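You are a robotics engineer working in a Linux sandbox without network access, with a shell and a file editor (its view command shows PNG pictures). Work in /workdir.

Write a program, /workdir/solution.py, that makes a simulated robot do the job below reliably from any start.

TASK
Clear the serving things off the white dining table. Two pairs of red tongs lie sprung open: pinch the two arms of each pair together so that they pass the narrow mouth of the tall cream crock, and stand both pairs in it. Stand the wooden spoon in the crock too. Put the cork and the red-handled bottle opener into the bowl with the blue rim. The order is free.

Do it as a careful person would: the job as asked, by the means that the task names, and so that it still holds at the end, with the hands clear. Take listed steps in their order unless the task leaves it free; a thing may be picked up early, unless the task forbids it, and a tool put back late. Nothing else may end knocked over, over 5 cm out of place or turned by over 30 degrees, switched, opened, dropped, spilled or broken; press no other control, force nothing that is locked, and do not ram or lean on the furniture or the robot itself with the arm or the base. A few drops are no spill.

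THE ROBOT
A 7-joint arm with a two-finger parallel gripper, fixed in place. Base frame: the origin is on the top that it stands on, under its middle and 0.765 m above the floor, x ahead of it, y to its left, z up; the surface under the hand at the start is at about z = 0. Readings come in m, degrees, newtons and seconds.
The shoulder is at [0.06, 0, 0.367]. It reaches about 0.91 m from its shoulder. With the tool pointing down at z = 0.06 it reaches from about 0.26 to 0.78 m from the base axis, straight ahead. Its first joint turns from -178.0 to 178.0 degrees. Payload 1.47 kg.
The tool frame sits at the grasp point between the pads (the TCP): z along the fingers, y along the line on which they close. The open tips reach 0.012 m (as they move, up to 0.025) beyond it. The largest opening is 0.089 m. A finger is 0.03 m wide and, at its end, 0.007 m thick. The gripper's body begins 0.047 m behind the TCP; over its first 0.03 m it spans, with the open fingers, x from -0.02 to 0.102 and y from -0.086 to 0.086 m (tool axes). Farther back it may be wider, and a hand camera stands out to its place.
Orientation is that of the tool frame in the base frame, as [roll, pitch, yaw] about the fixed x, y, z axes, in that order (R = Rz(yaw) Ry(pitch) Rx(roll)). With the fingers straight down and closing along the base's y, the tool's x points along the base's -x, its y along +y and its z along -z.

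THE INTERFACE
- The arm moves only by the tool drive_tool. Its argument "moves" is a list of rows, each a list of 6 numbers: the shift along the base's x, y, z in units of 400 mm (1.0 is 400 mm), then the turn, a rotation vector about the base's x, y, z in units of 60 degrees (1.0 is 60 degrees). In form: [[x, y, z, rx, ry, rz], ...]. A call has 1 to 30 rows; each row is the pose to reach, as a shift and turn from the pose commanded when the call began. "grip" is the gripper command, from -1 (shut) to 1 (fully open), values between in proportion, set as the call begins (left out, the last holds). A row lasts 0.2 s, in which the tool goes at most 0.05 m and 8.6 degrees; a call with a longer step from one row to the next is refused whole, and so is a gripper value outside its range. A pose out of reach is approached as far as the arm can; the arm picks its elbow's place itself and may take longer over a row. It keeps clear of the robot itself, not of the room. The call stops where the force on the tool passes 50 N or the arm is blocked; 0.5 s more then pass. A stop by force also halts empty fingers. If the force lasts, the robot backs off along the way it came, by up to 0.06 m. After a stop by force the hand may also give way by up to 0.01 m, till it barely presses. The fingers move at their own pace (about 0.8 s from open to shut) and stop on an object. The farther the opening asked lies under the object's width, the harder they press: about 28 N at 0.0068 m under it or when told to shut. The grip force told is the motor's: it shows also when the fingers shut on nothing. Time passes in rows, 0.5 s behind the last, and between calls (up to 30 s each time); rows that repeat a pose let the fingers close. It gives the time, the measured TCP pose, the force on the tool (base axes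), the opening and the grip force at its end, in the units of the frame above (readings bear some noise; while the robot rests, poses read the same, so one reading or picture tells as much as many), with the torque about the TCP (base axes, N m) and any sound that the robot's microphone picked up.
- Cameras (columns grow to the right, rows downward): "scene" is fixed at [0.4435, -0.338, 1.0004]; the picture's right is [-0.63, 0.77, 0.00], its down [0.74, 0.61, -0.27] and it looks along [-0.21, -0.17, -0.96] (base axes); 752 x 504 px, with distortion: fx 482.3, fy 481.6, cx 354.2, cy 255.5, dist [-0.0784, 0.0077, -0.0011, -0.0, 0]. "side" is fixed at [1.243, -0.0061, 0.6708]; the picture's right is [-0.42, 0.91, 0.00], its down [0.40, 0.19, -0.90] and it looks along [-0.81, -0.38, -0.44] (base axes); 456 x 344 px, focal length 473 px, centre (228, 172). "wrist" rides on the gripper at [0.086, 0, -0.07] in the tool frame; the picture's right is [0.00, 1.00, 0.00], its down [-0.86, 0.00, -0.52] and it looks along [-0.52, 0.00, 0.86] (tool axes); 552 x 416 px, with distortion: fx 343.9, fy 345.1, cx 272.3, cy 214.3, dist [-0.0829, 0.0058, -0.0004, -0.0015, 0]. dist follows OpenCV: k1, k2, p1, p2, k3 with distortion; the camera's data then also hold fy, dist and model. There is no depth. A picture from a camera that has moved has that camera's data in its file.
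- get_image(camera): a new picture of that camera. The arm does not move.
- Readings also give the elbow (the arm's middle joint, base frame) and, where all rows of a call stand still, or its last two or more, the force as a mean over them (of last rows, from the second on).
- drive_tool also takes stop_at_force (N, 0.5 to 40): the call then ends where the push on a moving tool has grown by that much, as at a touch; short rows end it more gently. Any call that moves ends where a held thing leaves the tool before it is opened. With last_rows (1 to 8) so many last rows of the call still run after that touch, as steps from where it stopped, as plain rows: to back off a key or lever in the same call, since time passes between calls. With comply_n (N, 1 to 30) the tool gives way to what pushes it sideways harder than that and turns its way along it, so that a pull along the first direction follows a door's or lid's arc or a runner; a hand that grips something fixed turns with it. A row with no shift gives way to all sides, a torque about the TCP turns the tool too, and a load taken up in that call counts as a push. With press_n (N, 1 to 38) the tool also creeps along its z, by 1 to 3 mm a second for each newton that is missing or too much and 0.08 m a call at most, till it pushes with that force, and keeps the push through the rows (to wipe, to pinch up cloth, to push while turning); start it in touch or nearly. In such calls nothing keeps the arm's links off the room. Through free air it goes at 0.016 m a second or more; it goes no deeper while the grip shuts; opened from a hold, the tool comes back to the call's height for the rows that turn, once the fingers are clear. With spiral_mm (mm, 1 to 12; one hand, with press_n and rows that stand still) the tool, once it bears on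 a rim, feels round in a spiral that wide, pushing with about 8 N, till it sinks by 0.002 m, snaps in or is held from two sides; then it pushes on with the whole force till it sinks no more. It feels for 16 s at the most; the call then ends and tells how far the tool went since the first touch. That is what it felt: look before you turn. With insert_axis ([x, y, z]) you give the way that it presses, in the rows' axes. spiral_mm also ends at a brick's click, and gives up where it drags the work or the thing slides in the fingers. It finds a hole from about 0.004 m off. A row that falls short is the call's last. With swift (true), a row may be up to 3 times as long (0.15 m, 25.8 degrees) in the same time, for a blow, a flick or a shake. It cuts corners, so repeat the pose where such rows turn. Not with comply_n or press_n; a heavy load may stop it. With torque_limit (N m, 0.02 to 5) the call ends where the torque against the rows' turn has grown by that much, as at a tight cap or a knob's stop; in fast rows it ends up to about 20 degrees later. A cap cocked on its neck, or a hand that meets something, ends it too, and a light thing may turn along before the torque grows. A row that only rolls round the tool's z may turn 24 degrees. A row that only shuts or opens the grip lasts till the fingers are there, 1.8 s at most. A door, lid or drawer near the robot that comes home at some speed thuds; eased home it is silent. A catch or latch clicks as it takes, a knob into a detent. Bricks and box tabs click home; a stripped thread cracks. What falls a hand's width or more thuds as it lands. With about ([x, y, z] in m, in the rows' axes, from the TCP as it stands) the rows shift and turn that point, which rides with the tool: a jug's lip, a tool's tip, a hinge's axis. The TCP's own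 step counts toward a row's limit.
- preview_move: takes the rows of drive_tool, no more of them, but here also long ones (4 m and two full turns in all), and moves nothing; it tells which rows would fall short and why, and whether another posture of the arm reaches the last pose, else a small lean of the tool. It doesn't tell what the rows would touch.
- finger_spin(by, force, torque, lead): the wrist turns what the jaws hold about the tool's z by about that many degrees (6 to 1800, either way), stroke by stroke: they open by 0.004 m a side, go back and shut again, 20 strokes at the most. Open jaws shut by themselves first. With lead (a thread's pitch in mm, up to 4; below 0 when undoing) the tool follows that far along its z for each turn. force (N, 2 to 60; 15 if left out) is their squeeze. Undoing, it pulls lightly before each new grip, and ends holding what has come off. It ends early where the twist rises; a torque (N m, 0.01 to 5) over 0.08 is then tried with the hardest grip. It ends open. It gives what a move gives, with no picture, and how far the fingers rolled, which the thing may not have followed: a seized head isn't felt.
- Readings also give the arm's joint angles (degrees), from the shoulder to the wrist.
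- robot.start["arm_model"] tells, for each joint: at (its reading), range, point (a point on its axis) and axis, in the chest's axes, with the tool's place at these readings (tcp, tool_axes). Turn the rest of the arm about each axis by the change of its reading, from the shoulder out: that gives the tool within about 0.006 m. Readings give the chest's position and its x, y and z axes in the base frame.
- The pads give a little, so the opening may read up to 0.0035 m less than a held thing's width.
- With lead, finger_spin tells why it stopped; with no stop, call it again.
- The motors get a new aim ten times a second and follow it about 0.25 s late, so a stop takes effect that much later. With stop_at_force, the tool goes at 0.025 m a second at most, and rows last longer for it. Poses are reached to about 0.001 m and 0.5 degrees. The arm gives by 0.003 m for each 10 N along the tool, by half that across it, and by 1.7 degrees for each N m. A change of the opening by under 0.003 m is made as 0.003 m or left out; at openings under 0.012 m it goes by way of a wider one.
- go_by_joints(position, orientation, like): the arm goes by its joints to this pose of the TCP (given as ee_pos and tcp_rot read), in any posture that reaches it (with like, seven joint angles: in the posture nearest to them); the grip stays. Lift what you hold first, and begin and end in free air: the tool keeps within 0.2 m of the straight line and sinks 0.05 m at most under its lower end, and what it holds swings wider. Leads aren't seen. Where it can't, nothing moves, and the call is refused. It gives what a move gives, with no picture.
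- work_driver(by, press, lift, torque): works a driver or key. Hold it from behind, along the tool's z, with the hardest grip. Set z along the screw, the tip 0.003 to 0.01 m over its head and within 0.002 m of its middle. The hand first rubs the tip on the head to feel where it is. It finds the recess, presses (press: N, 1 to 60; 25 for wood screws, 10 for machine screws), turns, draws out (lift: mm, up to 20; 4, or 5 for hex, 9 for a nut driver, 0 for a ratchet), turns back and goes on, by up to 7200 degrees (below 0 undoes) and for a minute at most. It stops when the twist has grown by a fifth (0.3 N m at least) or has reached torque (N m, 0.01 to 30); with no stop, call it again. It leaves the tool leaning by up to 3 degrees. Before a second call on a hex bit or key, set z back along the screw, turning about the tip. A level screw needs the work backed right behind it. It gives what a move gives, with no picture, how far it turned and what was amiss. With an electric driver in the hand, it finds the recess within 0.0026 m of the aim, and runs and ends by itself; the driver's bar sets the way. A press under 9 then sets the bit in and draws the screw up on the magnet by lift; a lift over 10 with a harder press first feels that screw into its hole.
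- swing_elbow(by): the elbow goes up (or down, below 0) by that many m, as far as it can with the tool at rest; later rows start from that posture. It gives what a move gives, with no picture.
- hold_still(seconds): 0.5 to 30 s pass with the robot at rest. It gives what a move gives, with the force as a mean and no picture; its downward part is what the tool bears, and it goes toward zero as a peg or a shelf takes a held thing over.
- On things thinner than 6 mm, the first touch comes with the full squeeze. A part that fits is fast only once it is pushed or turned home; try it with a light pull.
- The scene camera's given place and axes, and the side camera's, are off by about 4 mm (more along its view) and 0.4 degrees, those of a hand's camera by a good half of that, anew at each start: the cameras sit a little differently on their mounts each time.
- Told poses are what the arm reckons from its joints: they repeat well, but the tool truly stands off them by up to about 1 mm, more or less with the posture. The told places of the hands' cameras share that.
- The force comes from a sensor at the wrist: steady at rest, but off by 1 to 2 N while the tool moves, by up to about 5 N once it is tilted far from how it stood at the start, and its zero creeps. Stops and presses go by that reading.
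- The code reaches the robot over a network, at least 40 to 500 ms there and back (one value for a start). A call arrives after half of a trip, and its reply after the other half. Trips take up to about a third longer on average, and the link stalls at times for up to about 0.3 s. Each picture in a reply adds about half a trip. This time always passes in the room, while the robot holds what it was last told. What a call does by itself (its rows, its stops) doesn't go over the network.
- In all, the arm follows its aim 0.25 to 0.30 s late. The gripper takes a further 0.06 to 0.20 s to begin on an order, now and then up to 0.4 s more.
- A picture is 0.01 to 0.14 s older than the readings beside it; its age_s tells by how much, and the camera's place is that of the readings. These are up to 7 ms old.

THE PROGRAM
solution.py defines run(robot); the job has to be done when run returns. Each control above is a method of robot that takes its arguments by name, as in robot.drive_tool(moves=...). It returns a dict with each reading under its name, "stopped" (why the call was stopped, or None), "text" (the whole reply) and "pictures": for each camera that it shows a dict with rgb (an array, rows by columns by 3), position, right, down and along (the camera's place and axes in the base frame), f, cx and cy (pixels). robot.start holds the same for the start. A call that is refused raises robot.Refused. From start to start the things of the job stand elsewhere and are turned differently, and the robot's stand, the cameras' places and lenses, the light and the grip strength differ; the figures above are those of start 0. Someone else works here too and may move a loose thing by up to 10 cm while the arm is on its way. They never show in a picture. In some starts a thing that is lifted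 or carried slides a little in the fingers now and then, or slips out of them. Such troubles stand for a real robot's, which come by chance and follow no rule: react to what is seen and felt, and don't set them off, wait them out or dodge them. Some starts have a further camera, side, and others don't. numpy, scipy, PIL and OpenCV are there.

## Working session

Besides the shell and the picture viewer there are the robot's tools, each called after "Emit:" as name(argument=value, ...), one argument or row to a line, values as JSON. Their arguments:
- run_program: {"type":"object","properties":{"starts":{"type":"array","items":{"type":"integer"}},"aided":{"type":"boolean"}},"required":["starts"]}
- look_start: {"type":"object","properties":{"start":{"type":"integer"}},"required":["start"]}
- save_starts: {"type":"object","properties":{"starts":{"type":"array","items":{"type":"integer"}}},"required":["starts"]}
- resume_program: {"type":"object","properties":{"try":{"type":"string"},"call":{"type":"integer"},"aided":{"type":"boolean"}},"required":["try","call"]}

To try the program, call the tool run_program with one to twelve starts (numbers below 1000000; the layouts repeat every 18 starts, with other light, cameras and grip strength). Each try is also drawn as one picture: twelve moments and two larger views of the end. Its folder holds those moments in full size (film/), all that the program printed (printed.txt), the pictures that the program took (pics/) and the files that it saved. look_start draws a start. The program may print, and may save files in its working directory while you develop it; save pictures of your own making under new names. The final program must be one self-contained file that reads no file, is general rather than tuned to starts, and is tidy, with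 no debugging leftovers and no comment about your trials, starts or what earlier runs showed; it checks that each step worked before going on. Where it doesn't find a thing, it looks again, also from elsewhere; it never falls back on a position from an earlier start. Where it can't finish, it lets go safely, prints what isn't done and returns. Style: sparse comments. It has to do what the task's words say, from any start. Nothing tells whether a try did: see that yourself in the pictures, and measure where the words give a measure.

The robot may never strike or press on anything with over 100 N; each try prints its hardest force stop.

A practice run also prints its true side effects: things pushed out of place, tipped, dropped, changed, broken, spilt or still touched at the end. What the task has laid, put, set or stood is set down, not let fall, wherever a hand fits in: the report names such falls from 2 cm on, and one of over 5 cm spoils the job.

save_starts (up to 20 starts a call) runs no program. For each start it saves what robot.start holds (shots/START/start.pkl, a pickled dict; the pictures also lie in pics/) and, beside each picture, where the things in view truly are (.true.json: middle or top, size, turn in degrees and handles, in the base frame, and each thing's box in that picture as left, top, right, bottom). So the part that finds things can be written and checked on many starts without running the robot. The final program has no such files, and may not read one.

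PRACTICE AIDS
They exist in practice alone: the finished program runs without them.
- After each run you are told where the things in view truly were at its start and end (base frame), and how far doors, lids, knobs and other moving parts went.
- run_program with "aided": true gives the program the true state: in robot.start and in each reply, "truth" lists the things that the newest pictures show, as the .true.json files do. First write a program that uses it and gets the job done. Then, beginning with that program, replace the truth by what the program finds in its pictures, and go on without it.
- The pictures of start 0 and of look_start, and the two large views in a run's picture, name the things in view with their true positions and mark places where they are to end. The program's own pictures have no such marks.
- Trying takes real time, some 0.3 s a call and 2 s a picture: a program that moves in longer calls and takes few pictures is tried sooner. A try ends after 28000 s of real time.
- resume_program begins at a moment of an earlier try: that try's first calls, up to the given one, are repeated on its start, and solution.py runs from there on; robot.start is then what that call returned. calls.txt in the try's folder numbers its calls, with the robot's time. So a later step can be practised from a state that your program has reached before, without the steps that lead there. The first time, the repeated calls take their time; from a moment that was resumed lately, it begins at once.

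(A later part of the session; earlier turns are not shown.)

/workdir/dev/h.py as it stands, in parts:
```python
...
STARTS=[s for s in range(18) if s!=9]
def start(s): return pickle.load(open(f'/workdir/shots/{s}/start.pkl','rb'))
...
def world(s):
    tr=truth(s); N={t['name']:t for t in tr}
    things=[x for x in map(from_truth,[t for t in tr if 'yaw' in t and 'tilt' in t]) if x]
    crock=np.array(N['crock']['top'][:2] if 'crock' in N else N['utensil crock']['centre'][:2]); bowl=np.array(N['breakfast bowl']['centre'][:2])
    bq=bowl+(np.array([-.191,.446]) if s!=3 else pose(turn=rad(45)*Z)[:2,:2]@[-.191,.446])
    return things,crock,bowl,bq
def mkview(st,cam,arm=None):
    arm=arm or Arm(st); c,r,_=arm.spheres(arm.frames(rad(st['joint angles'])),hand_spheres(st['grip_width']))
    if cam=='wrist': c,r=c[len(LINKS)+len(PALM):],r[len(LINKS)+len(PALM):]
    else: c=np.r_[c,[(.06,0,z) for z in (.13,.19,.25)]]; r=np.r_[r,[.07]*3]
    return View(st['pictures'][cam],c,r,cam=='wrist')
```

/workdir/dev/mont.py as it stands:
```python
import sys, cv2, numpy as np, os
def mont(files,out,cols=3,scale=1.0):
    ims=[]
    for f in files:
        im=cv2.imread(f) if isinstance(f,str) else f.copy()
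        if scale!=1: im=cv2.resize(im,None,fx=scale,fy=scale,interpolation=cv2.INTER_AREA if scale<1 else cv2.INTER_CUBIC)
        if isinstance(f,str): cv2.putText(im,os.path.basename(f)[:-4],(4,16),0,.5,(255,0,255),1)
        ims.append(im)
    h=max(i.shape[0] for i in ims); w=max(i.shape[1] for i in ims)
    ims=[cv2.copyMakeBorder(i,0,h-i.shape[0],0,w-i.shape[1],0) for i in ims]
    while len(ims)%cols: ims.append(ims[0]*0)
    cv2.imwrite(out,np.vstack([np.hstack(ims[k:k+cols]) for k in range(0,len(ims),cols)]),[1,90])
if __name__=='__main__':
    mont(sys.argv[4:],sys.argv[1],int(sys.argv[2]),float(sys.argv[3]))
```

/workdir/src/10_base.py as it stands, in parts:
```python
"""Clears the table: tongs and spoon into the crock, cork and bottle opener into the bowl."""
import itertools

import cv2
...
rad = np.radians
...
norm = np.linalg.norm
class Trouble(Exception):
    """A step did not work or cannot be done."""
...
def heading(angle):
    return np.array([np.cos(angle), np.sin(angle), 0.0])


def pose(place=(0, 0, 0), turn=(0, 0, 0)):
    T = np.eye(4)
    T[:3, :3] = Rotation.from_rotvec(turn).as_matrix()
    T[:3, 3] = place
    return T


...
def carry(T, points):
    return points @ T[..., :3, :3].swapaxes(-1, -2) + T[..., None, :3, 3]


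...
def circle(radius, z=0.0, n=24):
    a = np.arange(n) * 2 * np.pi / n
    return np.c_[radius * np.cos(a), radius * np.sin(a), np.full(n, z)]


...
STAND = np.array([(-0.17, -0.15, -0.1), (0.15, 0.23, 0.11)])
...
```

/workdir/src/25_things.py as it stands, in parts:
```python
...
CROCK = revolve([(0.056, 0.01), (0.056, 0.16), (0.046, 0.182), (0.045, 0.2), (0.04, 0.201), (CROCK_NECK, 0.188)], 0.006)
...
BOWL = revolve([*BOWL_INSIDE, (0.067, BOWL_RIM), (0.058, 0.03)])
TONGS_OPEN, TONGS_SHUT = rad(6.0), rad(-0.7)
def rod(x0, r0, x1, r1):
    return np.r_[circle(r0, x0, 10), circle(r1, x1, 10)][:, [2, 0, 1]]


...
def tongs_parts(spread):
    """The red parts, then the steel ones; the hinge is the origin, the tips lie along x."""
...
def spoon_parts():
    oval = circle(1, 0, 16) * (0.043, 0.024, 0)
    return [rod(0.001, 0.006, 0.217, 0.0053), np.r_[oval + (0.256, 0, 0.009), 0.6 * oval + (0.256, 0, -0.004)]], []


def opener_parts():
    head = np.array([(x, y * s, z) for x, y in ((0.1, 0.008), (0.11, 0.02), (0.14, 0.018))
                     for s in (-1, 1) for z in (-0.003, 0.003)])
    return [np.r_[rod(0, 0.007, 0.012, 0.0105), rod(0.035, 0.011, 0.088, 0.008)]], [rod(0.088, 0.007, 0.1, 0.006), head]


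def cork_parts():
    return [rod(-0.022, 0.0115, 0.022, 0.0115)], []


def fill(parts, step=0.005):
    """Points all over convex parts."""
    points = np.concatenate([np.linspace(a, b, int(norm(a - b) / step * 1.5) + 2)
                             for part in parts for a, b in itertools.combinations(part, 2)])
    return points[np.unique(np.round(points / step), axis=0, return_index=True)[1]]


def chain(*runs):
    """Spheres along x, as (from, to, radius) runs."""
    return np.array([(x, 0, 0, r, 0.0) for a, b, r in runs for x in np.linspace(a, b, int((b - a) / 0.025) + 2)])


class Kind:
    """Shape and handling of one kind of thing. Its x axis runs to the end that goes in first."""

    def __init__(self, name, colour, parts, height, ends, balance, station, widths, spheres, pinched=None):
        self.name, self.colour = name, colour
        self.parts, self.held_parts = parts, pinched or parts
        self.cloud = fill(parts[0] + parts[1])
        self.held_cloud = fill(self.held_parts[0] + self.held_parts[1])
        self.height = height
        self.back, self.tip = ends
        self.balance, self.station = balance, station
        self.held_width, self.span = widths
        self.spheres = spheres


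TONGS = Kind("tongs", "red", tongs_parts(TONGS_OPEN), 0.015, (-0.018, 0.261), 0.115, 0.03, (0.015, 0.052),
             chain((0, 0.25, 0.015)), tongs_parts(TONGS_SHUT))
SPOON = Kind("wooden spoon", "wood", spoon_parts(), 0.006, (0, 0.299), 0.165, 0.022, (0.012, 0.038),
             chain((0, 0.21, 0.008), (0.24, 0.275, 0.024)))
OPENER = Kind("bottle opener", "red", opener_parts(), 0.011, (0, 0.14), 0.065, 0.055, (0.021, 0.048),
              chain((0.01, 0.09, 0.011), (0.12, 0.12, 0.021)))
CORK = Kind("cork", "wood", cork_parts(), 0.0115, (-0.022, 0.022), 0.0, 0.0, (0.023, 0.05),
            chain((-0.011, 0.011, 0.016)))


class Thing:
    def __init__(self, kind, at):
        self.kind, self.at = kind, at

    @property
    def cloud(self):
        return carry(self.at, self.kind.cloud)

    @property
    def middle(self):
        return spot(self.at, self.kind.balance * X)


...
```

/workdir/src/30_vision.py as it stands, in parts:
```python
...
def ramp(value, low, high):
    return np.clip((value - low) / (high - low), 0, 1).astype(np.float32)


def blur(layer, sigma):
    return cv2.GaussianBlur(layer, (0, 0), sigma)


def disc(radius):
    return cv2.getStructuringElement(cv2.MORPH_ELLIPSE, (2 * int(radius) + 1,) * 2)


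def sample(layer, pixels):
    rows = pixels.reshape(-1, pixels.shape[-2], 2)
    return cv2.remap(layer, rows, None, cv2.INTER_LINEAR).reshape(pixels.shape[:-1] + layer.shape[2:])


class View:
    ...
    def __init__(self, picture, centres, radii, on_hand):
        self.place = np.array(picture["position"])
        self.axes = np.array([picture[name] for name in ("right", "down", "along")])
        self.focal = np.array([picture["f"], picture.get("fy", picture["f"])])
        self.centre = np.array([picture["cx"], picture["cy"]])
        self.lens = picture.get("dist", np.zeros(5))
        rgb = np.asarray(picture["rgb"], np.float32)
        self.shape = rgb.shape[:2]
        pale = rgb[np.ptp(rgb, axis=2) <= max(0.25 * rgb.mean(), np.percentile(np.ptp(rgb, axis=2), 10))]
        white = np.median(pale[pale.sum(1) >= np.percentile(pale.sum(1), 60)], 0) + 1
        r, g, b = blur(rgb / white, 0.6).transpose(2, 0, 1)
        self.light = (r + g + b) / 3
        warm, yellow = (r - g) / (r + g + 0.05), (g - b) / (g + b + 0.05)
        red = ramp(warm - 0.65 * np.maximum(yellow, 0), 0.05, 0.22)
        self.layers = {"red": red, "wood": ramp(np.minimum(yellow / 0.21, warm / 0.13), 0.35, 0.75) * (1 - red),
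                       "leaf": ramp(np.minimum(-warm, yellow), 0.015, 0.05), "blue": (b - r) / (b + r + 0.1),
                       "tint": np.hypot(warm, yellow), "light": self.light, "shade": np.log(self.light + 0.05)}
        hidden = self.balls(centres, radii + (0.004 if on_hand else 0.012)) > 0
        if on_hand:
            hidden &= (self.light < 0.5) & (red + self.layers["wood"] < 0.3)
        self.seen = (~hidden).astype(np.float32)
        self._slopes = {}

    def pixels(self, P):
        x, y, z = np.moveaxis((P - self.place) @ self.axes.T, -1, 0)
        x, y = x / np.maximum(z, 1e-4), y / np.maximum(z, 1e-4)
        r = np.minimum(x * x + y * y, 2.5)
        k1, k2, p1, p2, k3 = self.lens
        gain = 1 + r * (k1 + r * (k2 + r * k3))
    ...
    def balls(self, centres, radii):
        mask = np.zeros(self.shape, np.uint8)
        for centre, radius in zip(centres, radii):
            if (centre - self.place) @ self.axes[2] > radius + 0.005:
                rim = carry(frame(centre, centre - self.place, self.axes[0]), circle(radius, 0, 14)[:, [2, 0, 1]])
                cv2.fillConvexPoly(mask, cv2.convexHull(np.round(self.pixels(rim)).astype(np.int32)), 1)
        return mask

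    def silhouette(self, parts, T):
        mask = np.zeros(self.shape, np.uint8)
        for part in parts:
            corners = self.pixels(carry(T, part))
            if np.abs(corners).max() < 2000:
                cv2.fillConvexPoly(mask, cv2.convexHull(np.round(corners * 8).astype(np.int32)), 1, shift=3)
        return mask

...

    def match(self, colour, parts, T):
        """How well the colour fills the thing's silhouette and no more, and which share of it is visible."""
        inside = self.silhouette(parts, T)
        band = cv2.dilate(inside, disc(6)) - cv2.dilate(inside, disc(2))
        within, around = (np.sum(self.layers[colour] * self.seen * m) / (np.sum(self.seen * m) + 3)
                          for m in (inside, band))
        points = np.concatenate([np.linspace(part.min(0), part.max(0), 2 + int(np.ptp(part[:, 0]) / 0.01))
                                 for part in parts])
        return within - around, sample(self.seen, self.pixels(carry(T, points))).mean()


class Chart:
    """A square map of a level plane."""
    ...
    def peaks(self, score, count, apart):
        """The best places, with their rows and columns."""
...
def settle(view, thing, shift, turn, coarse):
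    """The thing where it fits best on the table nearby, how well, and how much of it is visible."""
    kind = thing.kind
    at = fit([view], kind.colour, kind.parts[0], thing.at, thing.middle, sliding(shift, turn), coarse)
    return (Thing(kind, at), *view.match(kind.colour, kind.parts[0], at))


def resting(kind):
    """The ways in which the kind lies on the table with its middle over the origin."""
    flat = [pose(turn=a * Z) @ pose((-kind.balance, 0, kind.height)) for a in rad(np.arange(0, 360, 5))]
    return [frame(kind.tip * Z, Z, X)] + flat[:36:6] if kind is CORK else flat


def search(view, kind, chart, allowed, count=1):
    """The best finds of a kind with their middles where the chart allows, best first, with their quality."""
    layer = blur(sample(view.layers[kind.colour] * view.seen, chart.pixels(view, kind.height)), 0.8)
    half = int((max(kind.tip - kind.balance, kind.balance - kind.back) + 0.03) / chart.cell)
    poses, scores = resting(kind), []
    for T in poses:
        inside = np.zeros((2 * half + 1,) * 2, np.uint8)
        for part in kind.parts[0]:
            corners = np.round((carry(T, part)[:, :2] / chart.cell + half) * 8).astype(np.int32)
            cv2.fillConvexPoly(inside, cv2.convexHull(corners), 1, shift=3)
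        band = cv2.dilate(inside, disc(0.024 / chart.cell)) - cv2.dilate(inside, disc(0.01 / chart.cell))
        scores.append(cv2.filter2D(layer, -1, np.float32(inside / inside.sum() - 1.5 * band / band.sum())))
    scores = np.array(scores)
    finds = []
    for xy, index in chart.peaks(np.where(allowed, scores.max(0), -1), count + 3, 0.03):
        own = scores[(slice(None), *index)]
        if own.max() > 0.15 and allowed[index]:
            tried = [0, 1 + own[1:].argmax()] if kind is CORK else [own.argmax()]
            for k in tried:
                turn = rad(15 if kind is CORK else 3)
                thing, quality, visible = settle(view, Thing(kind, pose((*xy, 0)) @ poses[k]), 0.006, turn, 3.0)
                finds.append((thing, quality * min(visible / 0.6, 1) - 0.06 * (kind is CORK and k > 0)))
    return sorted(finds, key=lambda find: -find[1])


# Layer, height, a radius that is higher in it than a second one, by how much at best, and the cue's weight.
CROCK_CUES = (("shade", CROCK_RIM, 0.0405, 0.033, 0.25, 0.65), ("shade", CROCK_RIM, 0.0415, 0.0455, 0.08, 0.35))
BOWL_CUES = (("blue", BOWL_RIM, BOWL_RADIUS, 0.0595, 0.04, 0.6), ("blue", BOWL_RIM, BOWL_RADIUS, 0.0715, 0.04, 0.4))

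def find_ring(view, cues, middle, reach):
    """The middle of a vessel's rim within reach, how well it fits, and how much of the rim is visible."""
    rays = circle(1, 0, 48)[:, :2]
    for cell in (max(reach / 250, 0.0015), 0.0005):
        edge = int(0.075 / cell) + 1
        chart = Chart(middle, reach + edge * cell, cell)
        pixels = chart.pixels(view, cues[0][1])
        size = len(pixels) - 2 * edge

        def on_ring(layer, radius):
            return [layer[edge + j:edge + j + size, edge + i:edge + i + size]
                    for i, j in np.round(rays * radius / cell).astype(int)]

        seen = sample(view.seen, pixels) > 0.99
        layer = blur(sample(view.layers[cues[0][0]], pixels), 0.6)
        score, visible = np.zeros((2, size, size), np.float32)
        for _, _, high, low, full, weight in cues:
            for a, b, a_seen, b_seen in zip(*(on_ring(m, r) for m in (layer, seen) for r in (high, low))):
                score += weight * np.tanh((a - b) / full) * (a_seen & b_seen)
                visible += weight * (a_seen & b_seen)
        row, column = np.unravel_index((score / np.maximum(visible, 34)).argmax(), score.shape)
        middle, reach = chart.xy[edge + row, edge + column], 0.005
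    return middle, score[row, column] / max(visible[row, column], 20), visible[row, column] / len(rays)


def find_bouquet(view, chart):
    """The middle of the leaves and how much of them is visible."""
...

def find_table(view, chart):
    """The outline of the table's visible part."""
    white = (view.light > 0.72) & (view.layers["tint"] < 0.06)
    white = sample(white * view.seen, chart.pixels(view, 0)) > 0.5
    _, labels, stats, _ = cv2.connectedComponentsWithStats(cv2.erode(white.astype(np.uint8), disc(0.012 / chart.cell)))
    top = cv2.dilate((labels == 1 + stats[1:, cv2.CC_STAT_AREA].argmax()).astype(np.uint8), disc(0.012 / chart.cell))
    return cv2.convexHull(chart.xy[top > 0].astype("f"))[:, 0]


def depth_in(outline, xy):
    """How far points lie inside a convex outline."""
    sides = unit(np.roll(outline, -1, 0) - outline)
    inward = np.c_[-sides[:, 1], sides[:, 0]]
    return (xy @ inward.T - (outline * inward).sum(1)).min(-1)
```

View /workdir/v/a.jpg

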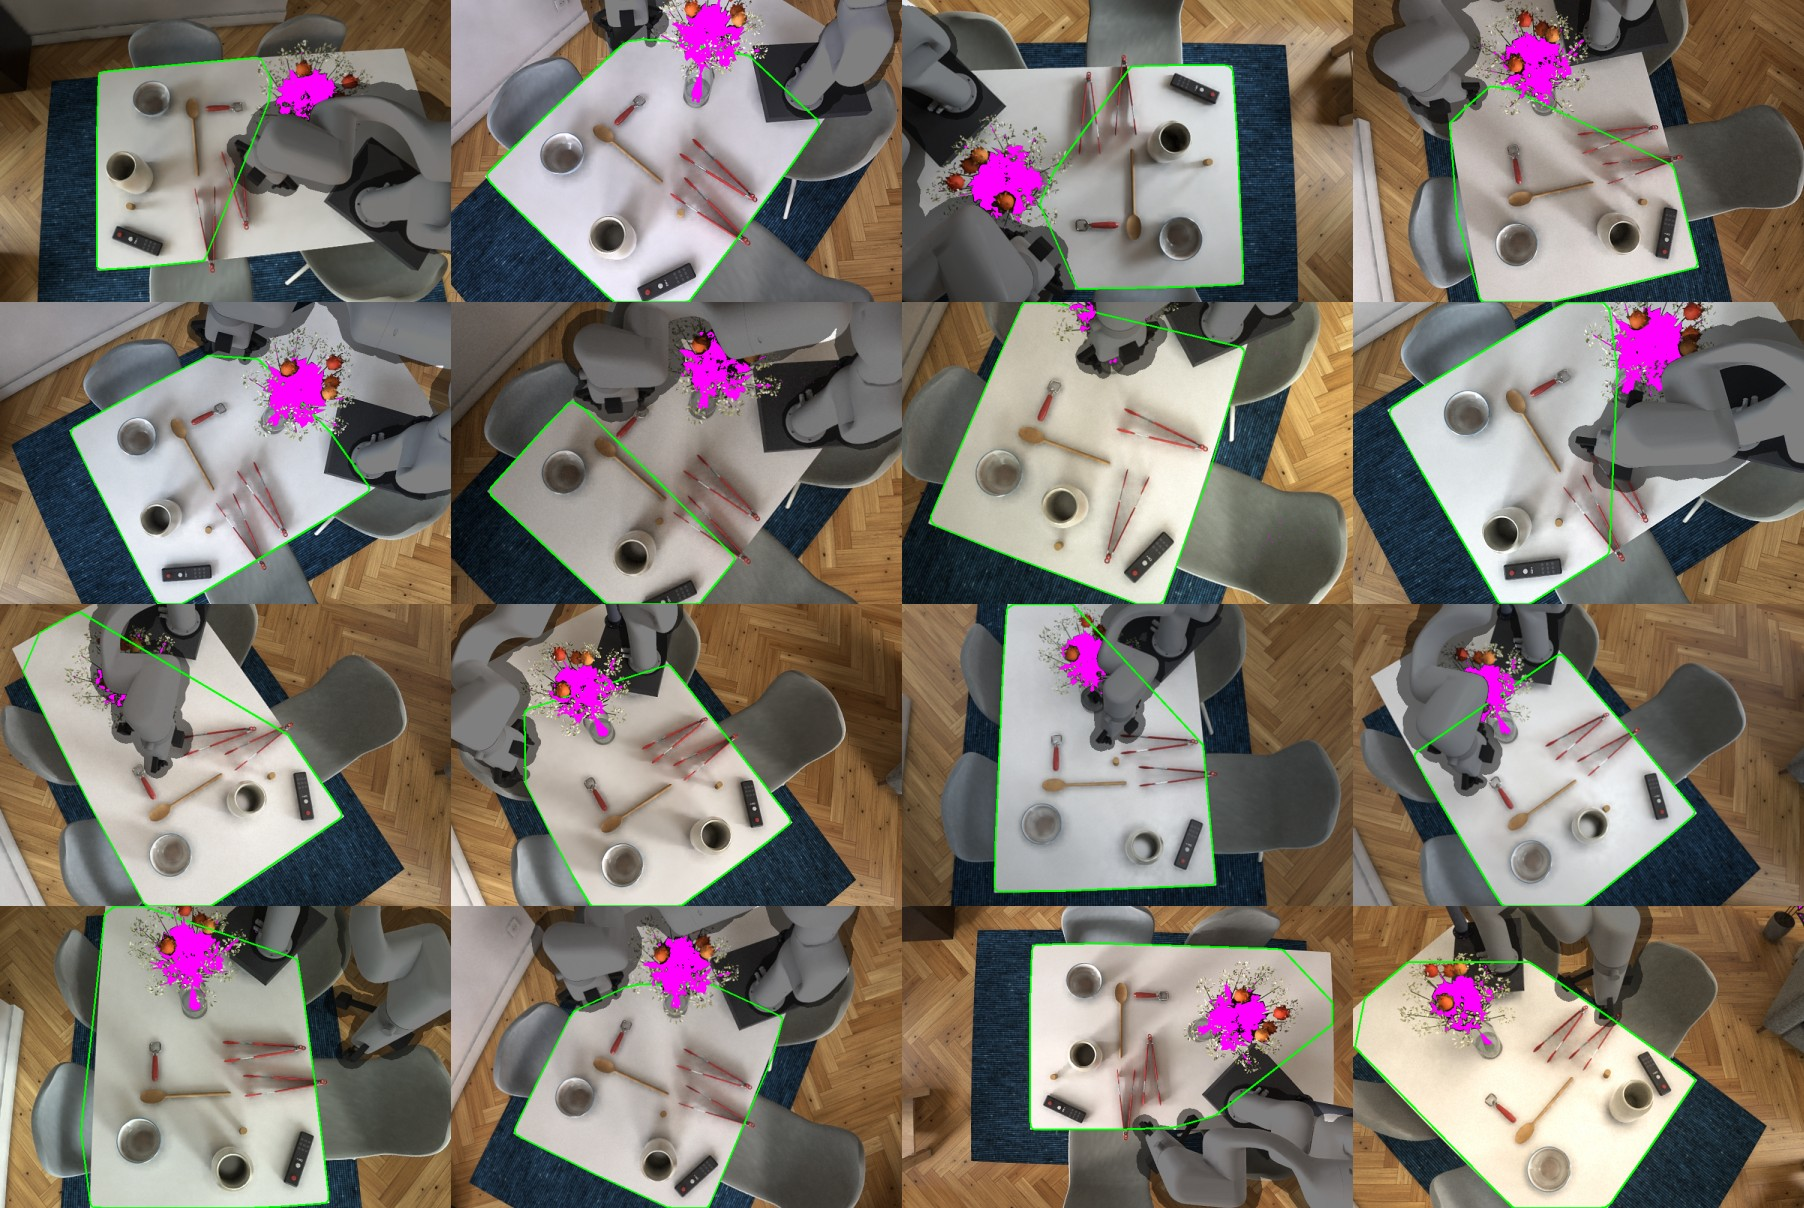

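```bash
cd /workdir && python3 - <<'EOF'
s=open('src/30_vision.py').read()
s=s.replace('''        self._slopes = {}
''','''        self._slopes = {}

    def without(self, mask):
        view = copy.copy(self)
        view.seen = self.seen * (cv2.dilate(mask, disc(3)) == 0)
        return view
''')
s=s.replace('''        within, around = (np.sum(self.layers[colour] * self.seen * m) / (np.sum(self.seen * m) + 3)
                          for m in (inside, band))
''','''        within, around = self.mean(colour, inside), self.mean(colour, band)
''')
s=s.replace('''    def match(self''','''    def mean(self, layer, mask):
        return np.sum(self.layers[layer] * self.seen * mask) / (np.sum(self.seen * mask) + 3)

    def match(self''')
s=s.replace('''"shade": np.log(self.light + 0.05)}
''','''"shade": np.log(self.light + 0.05)}
        self.layers["plain"] = ramp(self.light, 0.25, 0.4) * ramp(-self.layers["tint"], -0.14, -0.09)
        self.layers["grain"] = blur(np.abs(self.layers["shade"] - blur(self.layers["shade"], 2.5)), 1)
''')
a=s.index('def search('); b=s.index('# Layer, height')
s=s[:a]+'''def head_first(view, thing):
    """The opener, turned round if its steel head shows at the handle's other end."""
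    both = [thing.at, thing.at @ pose(0.088 * X, np.pi * Z)]
    return Thing(OPENER, max(both, key=lambda T: view.mean("grain", view.silhouette(OPENER.parts[1][1:], T))))


def search(view, kind, chart, allowed):
    """The thing of this kind that shows best with its middle where the chart allows, or None."""
    pixels = chart.pixels(view, kind.height)
    layer = blur(sample(view.layers[kind.colour] * view.seen, pixels), 0.8)
    half = int((max(kind.tip - kind.balance, kind.balance - kind.back) + 0.03) / chart.cell)
    poses, scores = resting(kind), []
    for T in poses:
        inside = np.zeros((2 * half + 1,) * 2, np.uint8)
        for part in kind.parts[0]:
            corners = np.round((carry(T, part)[:, :2] / chart.cell + half) * 8).astype(np.int32)
            cv2.fillConvexPoly(inside, cv2.convexHull(corners), 1, shift=3)
        band = cv2.dilate(inside, disc(0.024 / chart.cell)) - cv2.dilate(inside, disc(0.01 / chart.cell))
        scores.append(cv2.filter2D(layer, -1, np.float32(inside / inside.sum() - 1.5 * band / band.sum())))
    scores = np.array(scores)
    on_table = blur(sample(view.layers["plain"], pixels), 0.025 / chart.cell) > 0.35
    score = np.where(allowed & on_table, scores.max(0), -1)
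    best, found = kind.sure, None
    for xy, index in chart.peaks(score, 4, 0.03):
        own = scores[(slice(None), *index)]
        for k in ([0, 1 + own[1:].argmax()] if kind is CORK else [own.argmax()]) if score[index] > 0.15 else ():
            guess = Thing(kind, pose((*xy, 0)) @ poses[k])
            guess = head_first(view, guess) if kind is OPENER else guess
            thing, quality, visible = settle(view, guess, 0.006, rad(15 if kind is CORK else 3), 3.0)
            quality = quality * min(visible / 0.7, 1) - 0.06 * (kind is CORK and k > 0)
            if quality > best:
                best, found = quality, thing
    return found


'''+s[b:]
a=s.index('def find_table('); b=s.index('def depth_in')
s=s[:a]+'''def find_table(view, chart):
    """The outline of the table's visible part."""
    white = sample((view.light > 0.7) * (view.layers["tint"] < 0.07) * view.seen, chart.pixels(view, 0)) > 0.5
    white = cv2.morphologyEx(white.astype(np.uint8), cv2.MORPH_OPEN, disc(0.015 / chart.cell))
    count, labels, stats, _ = cv2.connectedComponentsWithStats(cv2.dilate(white, disc(0.03 / chart.cell)))
    if count < 2:
        raise Trouble("the table is not in view")
    top = (labels == 1 + stats[1:, cv2.CC_STAT_AREA].argmax()) & (white > 0)
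    return cv2.convexHull(chart.xy[top].astype("f"))[:, 0]


def find_clutter(view, chart, table):
    """Points on what lies on the table and is not known."""
    odd = sample((1 - view.layers["plain"]) * view.seen, chart.pixels(view, 0.012)) > 0.6
    odd = np.uint8(odd & (depth_in(table, chart.xy) > 0.012))
    odd = cv2.morphologyEx(cv2.morphologyEx(odd, cv2.MORPH_CLOSE, disc(0.009 / chart.cell)),
                           cv2.MORPH_OPEN, disc(0.012 / chart.cell))
    xy = chart.xy[::2, ::2][cv2.dilate(odd, disc(1))[::2, ::2] > 0]
    return np.c_[xy, np.full(len(xy), 0.024)]


'''+s[b:]
open('src/30_vision.py','w').write(s)
s=open('src/10_base.py').read()
s=s.replace("import itertools\n","import collections\nimport copy\nimport itertools\n")
open('src/10_base.py','w').write(s)
s=open('src/25_things.py').read()
s=s.replace('''    return [rod(0.001, 0.006, 0.217, 0.0053), np.r_''','''    handle = np.r_[rod(0, 0.002, 0.002, 0.0046), rod(0.006, 0.0062, 0.217, 0.0053)]
    return [handle, np.r_''')
a=s.index('class Kind'); b=s.index('class Thing')
s=s[:a]+'''class Kind:
    """Shape, look and handling of one kind of thing. Its x axis runs to the end that goes in first."""

    def __init__(self, name, count, colour, sure, parts, height, ends, balance, widths, spheres, pinched=None):
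        self.name, self.count = name, count
        self.colour, self.sure = colour, sure
        self.parts, self.held_parts = parts, pinched or parts
        self.cloud = fill(parts[0] + parts[1])
        self.height = height
        self.back, self.tip = ends
        self.balance = balance
        self.held_width, self.span = widths
        self.spheres = spheres


TONGS = Kind("tongs", 2, "red", 0.52, tongs_parts(TONGS_OPEN), 0.015, (-0.018, 0.261), 0.115, (0.015, 0.052),
             chain((0, 0.25, 0.015)), tongs_parts(TONGS_SHUT))
SPOON = Kind("wooden spoon", 1, "wood", 0.55, spoon_parts(), 0.006, (0, 0.299), 0.165, (0.012, 0.038),
             chain((0, 0.21, 0.008), (0.24, 0.275, 0.024)))
OPENER = Kind("bottle opener", 1, "red", 0.62, opener_parts(), 0.011, (0, 0.14), 0.065, (0.021, 0.048),
              chain((0.01, 0.09, 0.011), (0.12, 0.12, 0.021)))
CORK = Kind("cork", 1, "wood", 0.42, cork_parts(), 0.0115, (-0.022, 0.022), 0.0, (0.023, 0.05),
            chain((-0.011, 0.011, 0.016)))


'''+s[b:]
open('src/25_things.py','w').write(s)
EOF
cat > /tmp/c.py <<'EOF'
exec(open('/workdir/dev/h.py').read())
chart=Chart(np.array([.2,-.45]),.75,.003); ims=[]
for s in STARTS:
    t0=time.time(); st=start(s); th,cr,bo,bq=world(s); v=mkview(st,'scene')
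    tab=find_table(v,chart); allowed=depth_in(tab,chart.xy)>-.12
    q=find_bouquet(v,chart)
    v=v.without(v.balls(np.array([(*q[0],z) for z in(.04,.11,.18,.32)]),(.045,.045,.045,.11))|v.silhouette([np.array(list(itertools.product(*STAND.T)))],np.eye(4)))
    c=find_ring(v,CROCK_CUES,np.array([.2,-.45]),.6); b=find_ring(v,BOWL_CUES,np.array([.2,-.45]),.6); 
    v2=v.without(v.silhouette([CROCK+[*c[0],0],BOWL+[*b[0],0]],np.eye(4)))
    o=f'{s:2d} crock {norm(c[0]-cr)*1e3:.0f} {c[1]:.2f} bowl {norm(b[0]-bo)*1e3:.0f} {b[1]:.2f}'
    v3=v.without(v.balls(np.array([(*c[0],.2),(*b[0],.065)]),(.06,.07)))
    o+=' (%.2f %.2f)'%(find_ring(v3,CROCK_CUES,np.array([.2,-.45]),.6)[1],find_ring(v3,BOWL_CUES,np.array([.2,-.45]),.6)[1])
    im=st['pictures']['scene']['rgb'][...,::-1].copy()
    cv2.polylines(im,[v.pixels(np.c_[tab,0*tab[:,0]]).astype(int)],True,(0,255,0),2)
    for k in (TONGS,SPOON,OPENER,CORK):
        o+=' | '+k.name[:3]
        for _ in range(k.count+1):
            t=search(v2,k,chart,allowed)
            if not t: break
            x=min([x for x in th if x.kind is k],key=lambda x:norm(t.middle-x.middle))
            o+=f' {norm(t.middle-x.middle)*1e3:.0f}/{np.degrees(np.arccos(min(1,t.at[:3,0]@x.at[:3,0]))):.0f}:{v2.match(k.colour,k.parts[0],t.at)[0]:.2f}'
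            v2=v2.without(v2.silhouette(k.parts[0]+k.parts[1],t.at))
    im[v2.seen<.5]//=2
    for p in v.pixels(find_clutter(v2,chart,tab)).astype(int): cv2.circle(im,p,1,(255,0,255),-1)
    print(o,round(time.time()-t0,1)); ims.append(im)
mont(ims[:16],'v/a.jpg',4,.6)
EOF
python3 /tmp/c.py
```

```text
 0 crock 7 0.65 bowl 6 0.76 (0.38 0.32) | ton 7/0:0.83 6/2:0.78 | woo 8/0:0.80 | bot 7/2:0.89 | cor 7/0:0.62 678/0:0.48 6.7
 1 crock 5 0.75 bowl 12 0.88 (0.40 0.41) | ton 10/2:0.86 12/0:0.84 | woo 12/0:0.77 | bot 13/1:0.91 | cor 12/0:0.63 984/90:0.55 6.3
 2 crock 6 0.57 bowl 4 0.88 (0.39 0.19) | ton 10/0:0.79 9/2:0.70 | woo 6/0:0.78 | bot 7/1:0.91 | cor 5/0:0.65 6.0
 3 crock 5 0.56 bowl 6 0.83 (0.49 0.33) | ton 13/2:0.81 8/0:0.81 | woo 3/0:0.81 | bot 1/1:0.91 | cor 8/0:0.67 284/90:0.49 6.2
 4 crock 5 0.65 bowl 3 0.89 (0.37 0.43) | ton 4/2:0.81 3/1:0.79 | woo 6/0:0.72 | bot 3/2:0.89 | cor 2/0:0.56 654/0:0.45 6.2
 5 crock 3 0.74 bowl 3 0.91 (0.47 0.34) | ton 3/0:0.84 4/2:0.81 | woo 2/0:0.79 | bot 2/1:0.92 | cor 1/0:0.74 6.4
 6 crock 6 0.74 bowl 7 0.93 (0.41 0.30) | ton 6/0:0.77 10/0:0.67 | woo 5/0:0.79 | bot 6/2:0.89 | cor 8/0:0.63 621/0:0.46 6.4
 7 crock 5 0.61 bowl 6 0.94 (0.31 0.41) | ton 7/2:0.83 6/1:0.79 | woo 6/0:0.77 | bot 5/1:0.92 | cor 4/0:0.66 675/90:0.57 6.8
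 8 crock 3 0.51 bowl 3 0.89 (0.44 0.39) | ton 1/0:0.77 6/2:0.73 | woo 7/0:0.74 | bot 2/1:0.88 | cor 1/0:0.63 1065/90:0.60 7.1
10 crock 10 0.70 bowl 10 0.91 (0.35 0.40) | ton 10/0:0.85 10/2:0.83 | woo 12/0:0.78 | bot 10/0:0.86 | cor 10/0:0.63 263/0:0.45 7.0
11 crock 428 0.49 bowl 9 0.94 (0.44 0.25) | ton 8/2:0.65 7/0:0.64 | woo 7/0:0.65 | bot 9/1:0.83 | cor 6/0:0.55 6.7
12 crock 5 0.48 bowl 7 0.92 (0.37 0.30) | ton 8/1:0.69 8/2:0.66 | woo 4/1:0.68 | bot 5/0:0.83 | cor 7/0:0.58 354/0:0.45 6.1
13 crock 7 0.74 bowl 5 0.93 (0.46 0.21) | ton 8/2:0.83 7/0:0.83 | woo 4/0:0.81 | bot 5/1:0.89 | cor 5/0:0.68 999/0:0.57 6.1
14 crock 2 0.60 bowl 4 0.88 (0.56 0.30) | ton 3/0:0.78 4/2:0.76 | woo 4/0:0.73 | bot 2/1:0.87 | cor 2/0:0.61 571/0:0.44 6.2
15 crock 1 0.61 bowl 1 0.85 (0.36 0.23) | ton 2/0:0.84 2/2:0.80 | woo 1/0:0.74 | bot 2/1:0.86 | cor 4/0:0.62 1076/0:0.49 6.6
16 crock 7 0.71 bowl 8 0.93 (0.45 0.31) | ton 8/0:0.75 8/2:0.70 | woo 6/0:0.77 | bot 8/0:0.87 | cor 7/0:0.64 288/0:0.45 6.7
17 crock 6 0.71 bowl 7 0.86 (0.50 0.30) | ton 5/2:0.74 4/0:0.70 | woo 7/1:0.67 | bot 7/2:0.86 | cor 4/0:0.56 575/0:0.47 6.5
```

View /workdir/v/a.jpg

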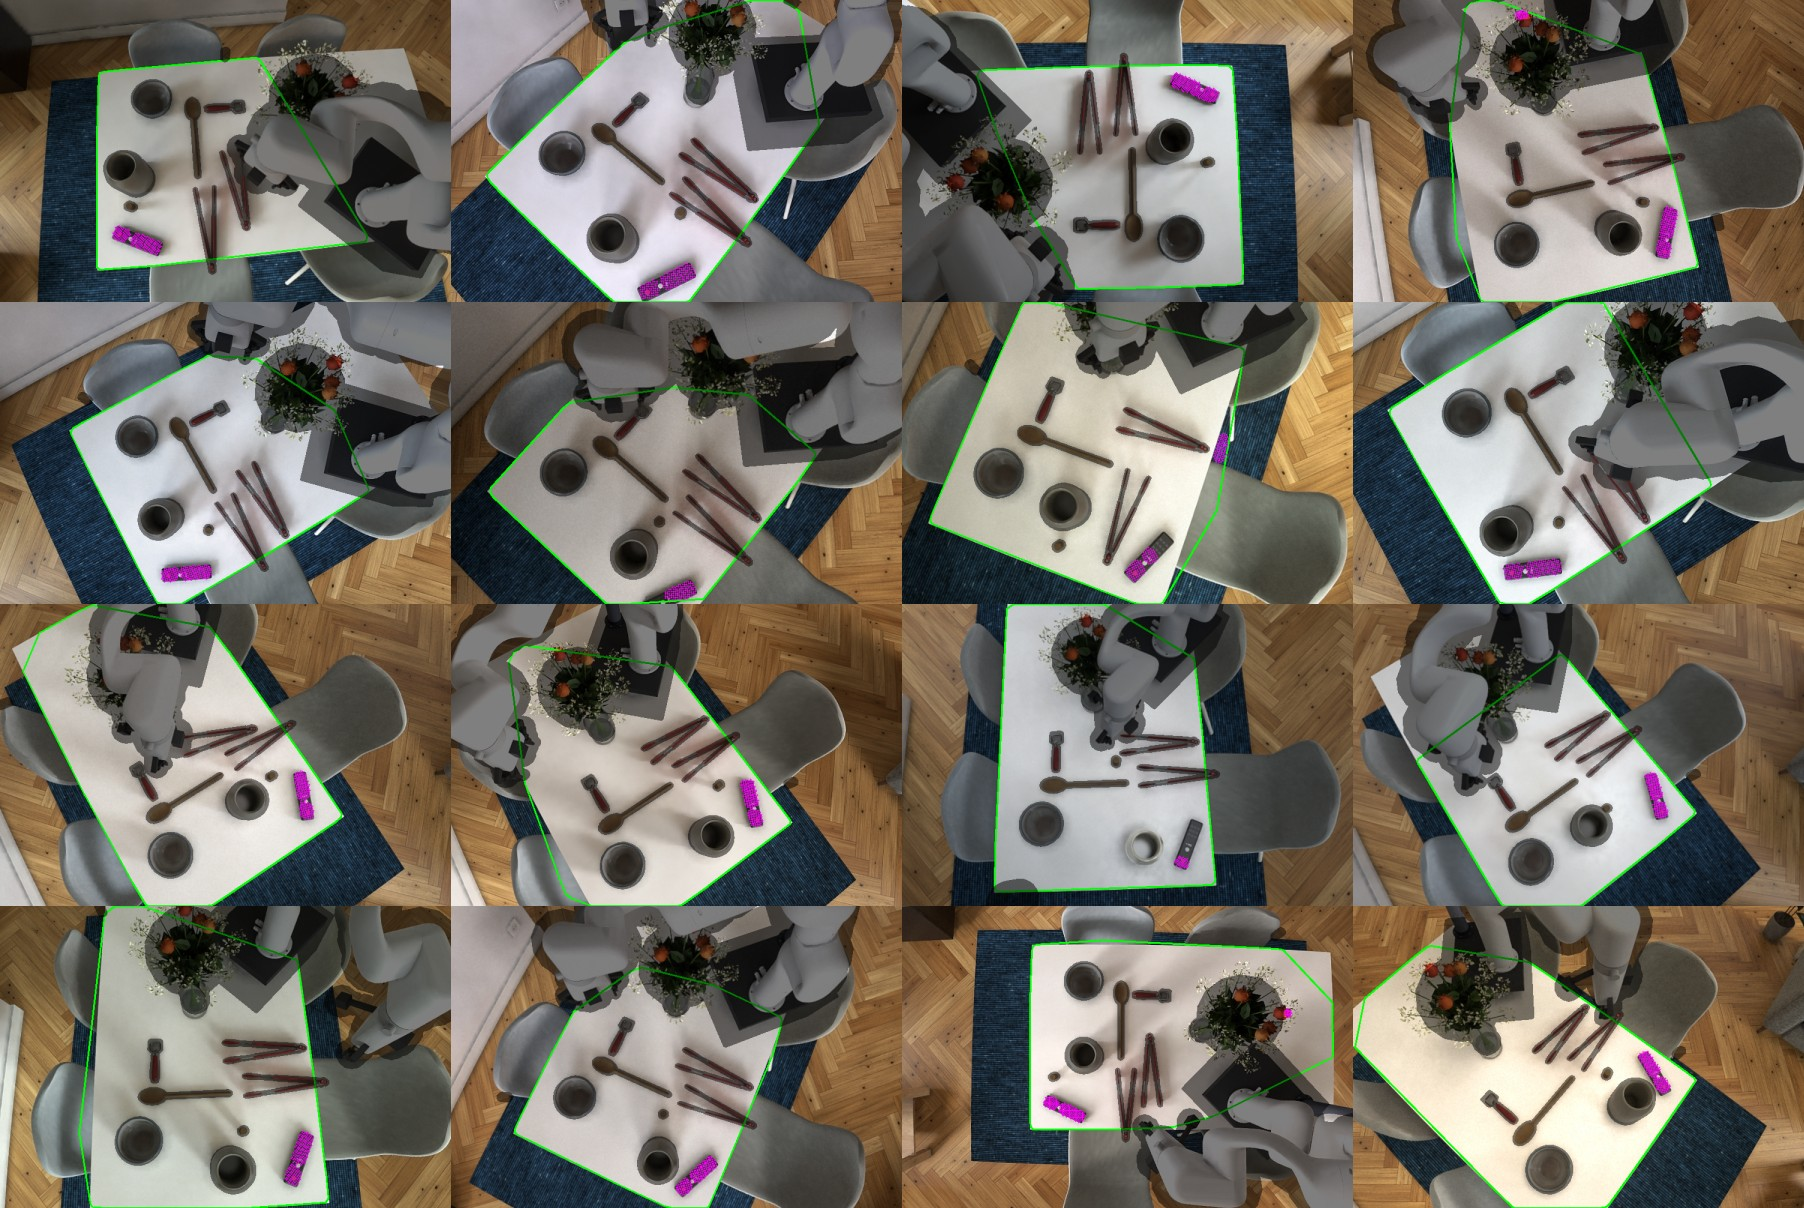

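```bash
cd /workdir && python3 - <<'EOF'
s=open('src/30_vision.py').read()
s=s.replace('''    top = (labels == 1 + stats[1:, cv2.CC_STAT_AREA].argmax()) & (white > 0)
    return cv2.convexHull(chart.xy[top].astype("f"))[:, 0]
''','''    top = chart.xy[(labels == 1 + stats[1:, cv2.CC_STAT_AREA].argmax()) & (white > 0)]

    def edge(angle):
        """The longest straight end of the white in this direction, and how far out it lies."""
        out = top[::3] @ heading(angle)[:2]
        counts, steps = np.histogram(out, np.arange(np.median(out), out.max() + 0.03, 0.004))
        drops = (counts[:-3] - 3 * counts[3:]) * 3 * chart.cell ** 2 / 0.004
        return drops.max(), steps[drops.argmax() + 3]

    sides = np.arange(4) * np.pi / 2
    turn = max(rad(np.arange(0, 90, 1.0)), key=lambda a: sum(edge(a + side)[0] for side in sides))
    for angle, (length, out) in [(turn + side, edge(turn + side)) for side in sides]:
        if length > 0.15:
            top = top[top @ heading(angle)[:2] < out]
    return cv2.convexHull(top.astype("f"))[:, 0]
''')
s=s.replace('''            quality = quality * min(visible / 0.7, 1) - 0.06 * (kind is CORK and k > 0)
''','''            around = cv2.dilate(view.silhouette(kind.parts[0], thing.at), disc(9))
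            plain = view.without(view.silhouette(kind.parts[0] + kind.parts[1], thing.at)).mean("plain", around)
            quality = quality * min(visible / 0.7, 1) * min(plain / 0.75, 1) - 0.06 * (kind is CORK and k > 0)
''')
s=s.replace('''    on_table = blur(sample(view.layers["plain"], pixels), 0.025 / chart.cell) > 0.35
    score = np.where(allowed & on_table, scores.max(0), -1)
''','''    score = np.where(allowed, scores.max(0), -1)
''')
s=s.replace('''    pixels = chart.pixels(view, kind.height)
    layer = blur(sample(view.layers[kind.colour] * view.seen, pixels), 0.8)
''','''    layer = blur(sample(view.layers[kind.colour] * view.seen, chart.pixels(view, kind.height)), 0.8)
''')
s=s.replace("def find_ring(view, cues, middle, reach):","def find_ring(view, cues, middle, reach, table):")
s=s.replace('''        row, column = np.unravel_index((score / np.maximum(visible, 34)).argmax(), score.shape)
        middle, reach = chart.xy[edge + row, edge + column], 0.005
''','''        places = chart.xy[edge:-edge, edge:-edge]
        ranking = np.where(depth_in(table, places) > 0, score / np.maximum(visible, 34), -1)
        row, column = np.unravel_index(ranking.argmax(), score.shape)
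        middle, reach = places[row, column], 0.005
''')
s=s.replace('''        seen = sample(view.seen, pixels) > 0.99
''','''        seen = sample(view.seen, pixels) > 0.99
        pale = sample(view.layers["pale"], pixels)
''')
s=s.replace('''            for a, b, a_seen, b_seen in zip(*(on_ring(m, r) for m in (layer, seen) for r in (high, low))):
                score += weight * np.tanh((a - b) / full) * (a_seen & b_seen)
''','''            rings = [on_ring(m, r) for m in (layer, seen, pale) for r in (high, low)]
            for a, b, a_seen, b_seen, a_pale, b_pale in zip(*rings):
                score += weight * np.tanh((a - b) / full) * (a_seen & b_seen) * a_pale * b_pale
''')
s=s.replace('''        self.layers["grain"]''','''        self.layers["pale"] = ramp(-np.abs(warm), -0.14, -0.09)
        self.layers["grain"]''')
s=s.replace('''    odd = sample((1 - view.layers["plain"]) * view.seen, chart.pixels(view, 0.012)) > 0.6
''','''    odd = sample((1 - view.layers["plain"]) * view.seen, chart.pixels(view, 0.012)) > 0.35
''')
open('src/30_vision.py','w').write(s)
s=open('/tmp/c.py').read()
s=s.replace(",.6)",",.6,tab)").replace("4,.6,tab)","4,.6)").replace(">-.12",">-.03")
s=s.replace("    im[v2.seen<.5]//=2","    im[v2.seen<.5]//=2; cv2.circle(im,v.pixels(np.r_[find_ring(v3,CROCK_CUES,np.array([.2,-.45]),.6,tab)[0],.2][None])[0].astype(int),25,(0,255,255),2)")
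open('/tmp/c.py','w').write(s)
EOF
python3 /tmp/c.py | sed 's/| ton.*| cor/ cor/'
```

```text
 0 crock 7 0.65 bowl 6 0.76 (0.25 0.17)  cor 7/0:0.62 7.1
 1 crock 5 0.75 bowl 12 0.88 (0.43 0.17)  cor 12/0:0.63 984/90:0.57 7.3
 2 crock 6 0.57 bowl 4 0.88 (0.29 0.16)  cor 5/0:0.65 6.8
 3 crock 5 0.56 bowl 6 0.83 (0.31 0.25)  cor 8/0:0.67 6.7
 4 crock 5 0.65 bowl 3 0.89 (0.25 0.18)  cor 2/0:0.56 7.0
 5 crock 3 0.74 bowl 3 0.91 (0.32 0.17)  cor 1/0:0.74 7.2
 6 crock 6 0.74 bowl 7 0.93 (0.26 0.19)  cor 8/0:0.63 7.0
 7 crock 5 0.61 bowl 6 0.94 (0.28 0.24)  cor 4/0:0.66 7.5
 8 crock 3 0.51 bowl 3 0.89 (0.28 0.19)  cor 1/0:0.63 1045/90:0.58 7.2
10 crock 10 0.70 bowl 10 0.91 (0.27 0.24)  cor 10/0:0.63 7.2
11 crock 7 0.42 bowl 9 0.94 (0.25 0.20)  cor 6/0:0.55 7.1
12 crock 5 0.48 bowl 7 0.92 (0.28 0.19)  cor 7/0:0.58 6.9
13 crock 7 0.74 bowl 5 0.93 (0.48 0.17)  cor 5/0:0.68 7.2
14 crock 2 0.60 bowl 4 0.88 (0.30 0.16)  cor 2/0:0.61 7.1
15 crock 1 0.61 bowl 1 0.85 (0.26 0.16)  cor 4/0:0.62 7.2
16 crock 7 0.71 bowl 8 0.93 (0.45 0.19)  cor 7/0:0.64 7.5
17 crock 6 0.71 bowl 7 0.86 (0.25 0.20)  cor 4/0:0.56 7.5
```

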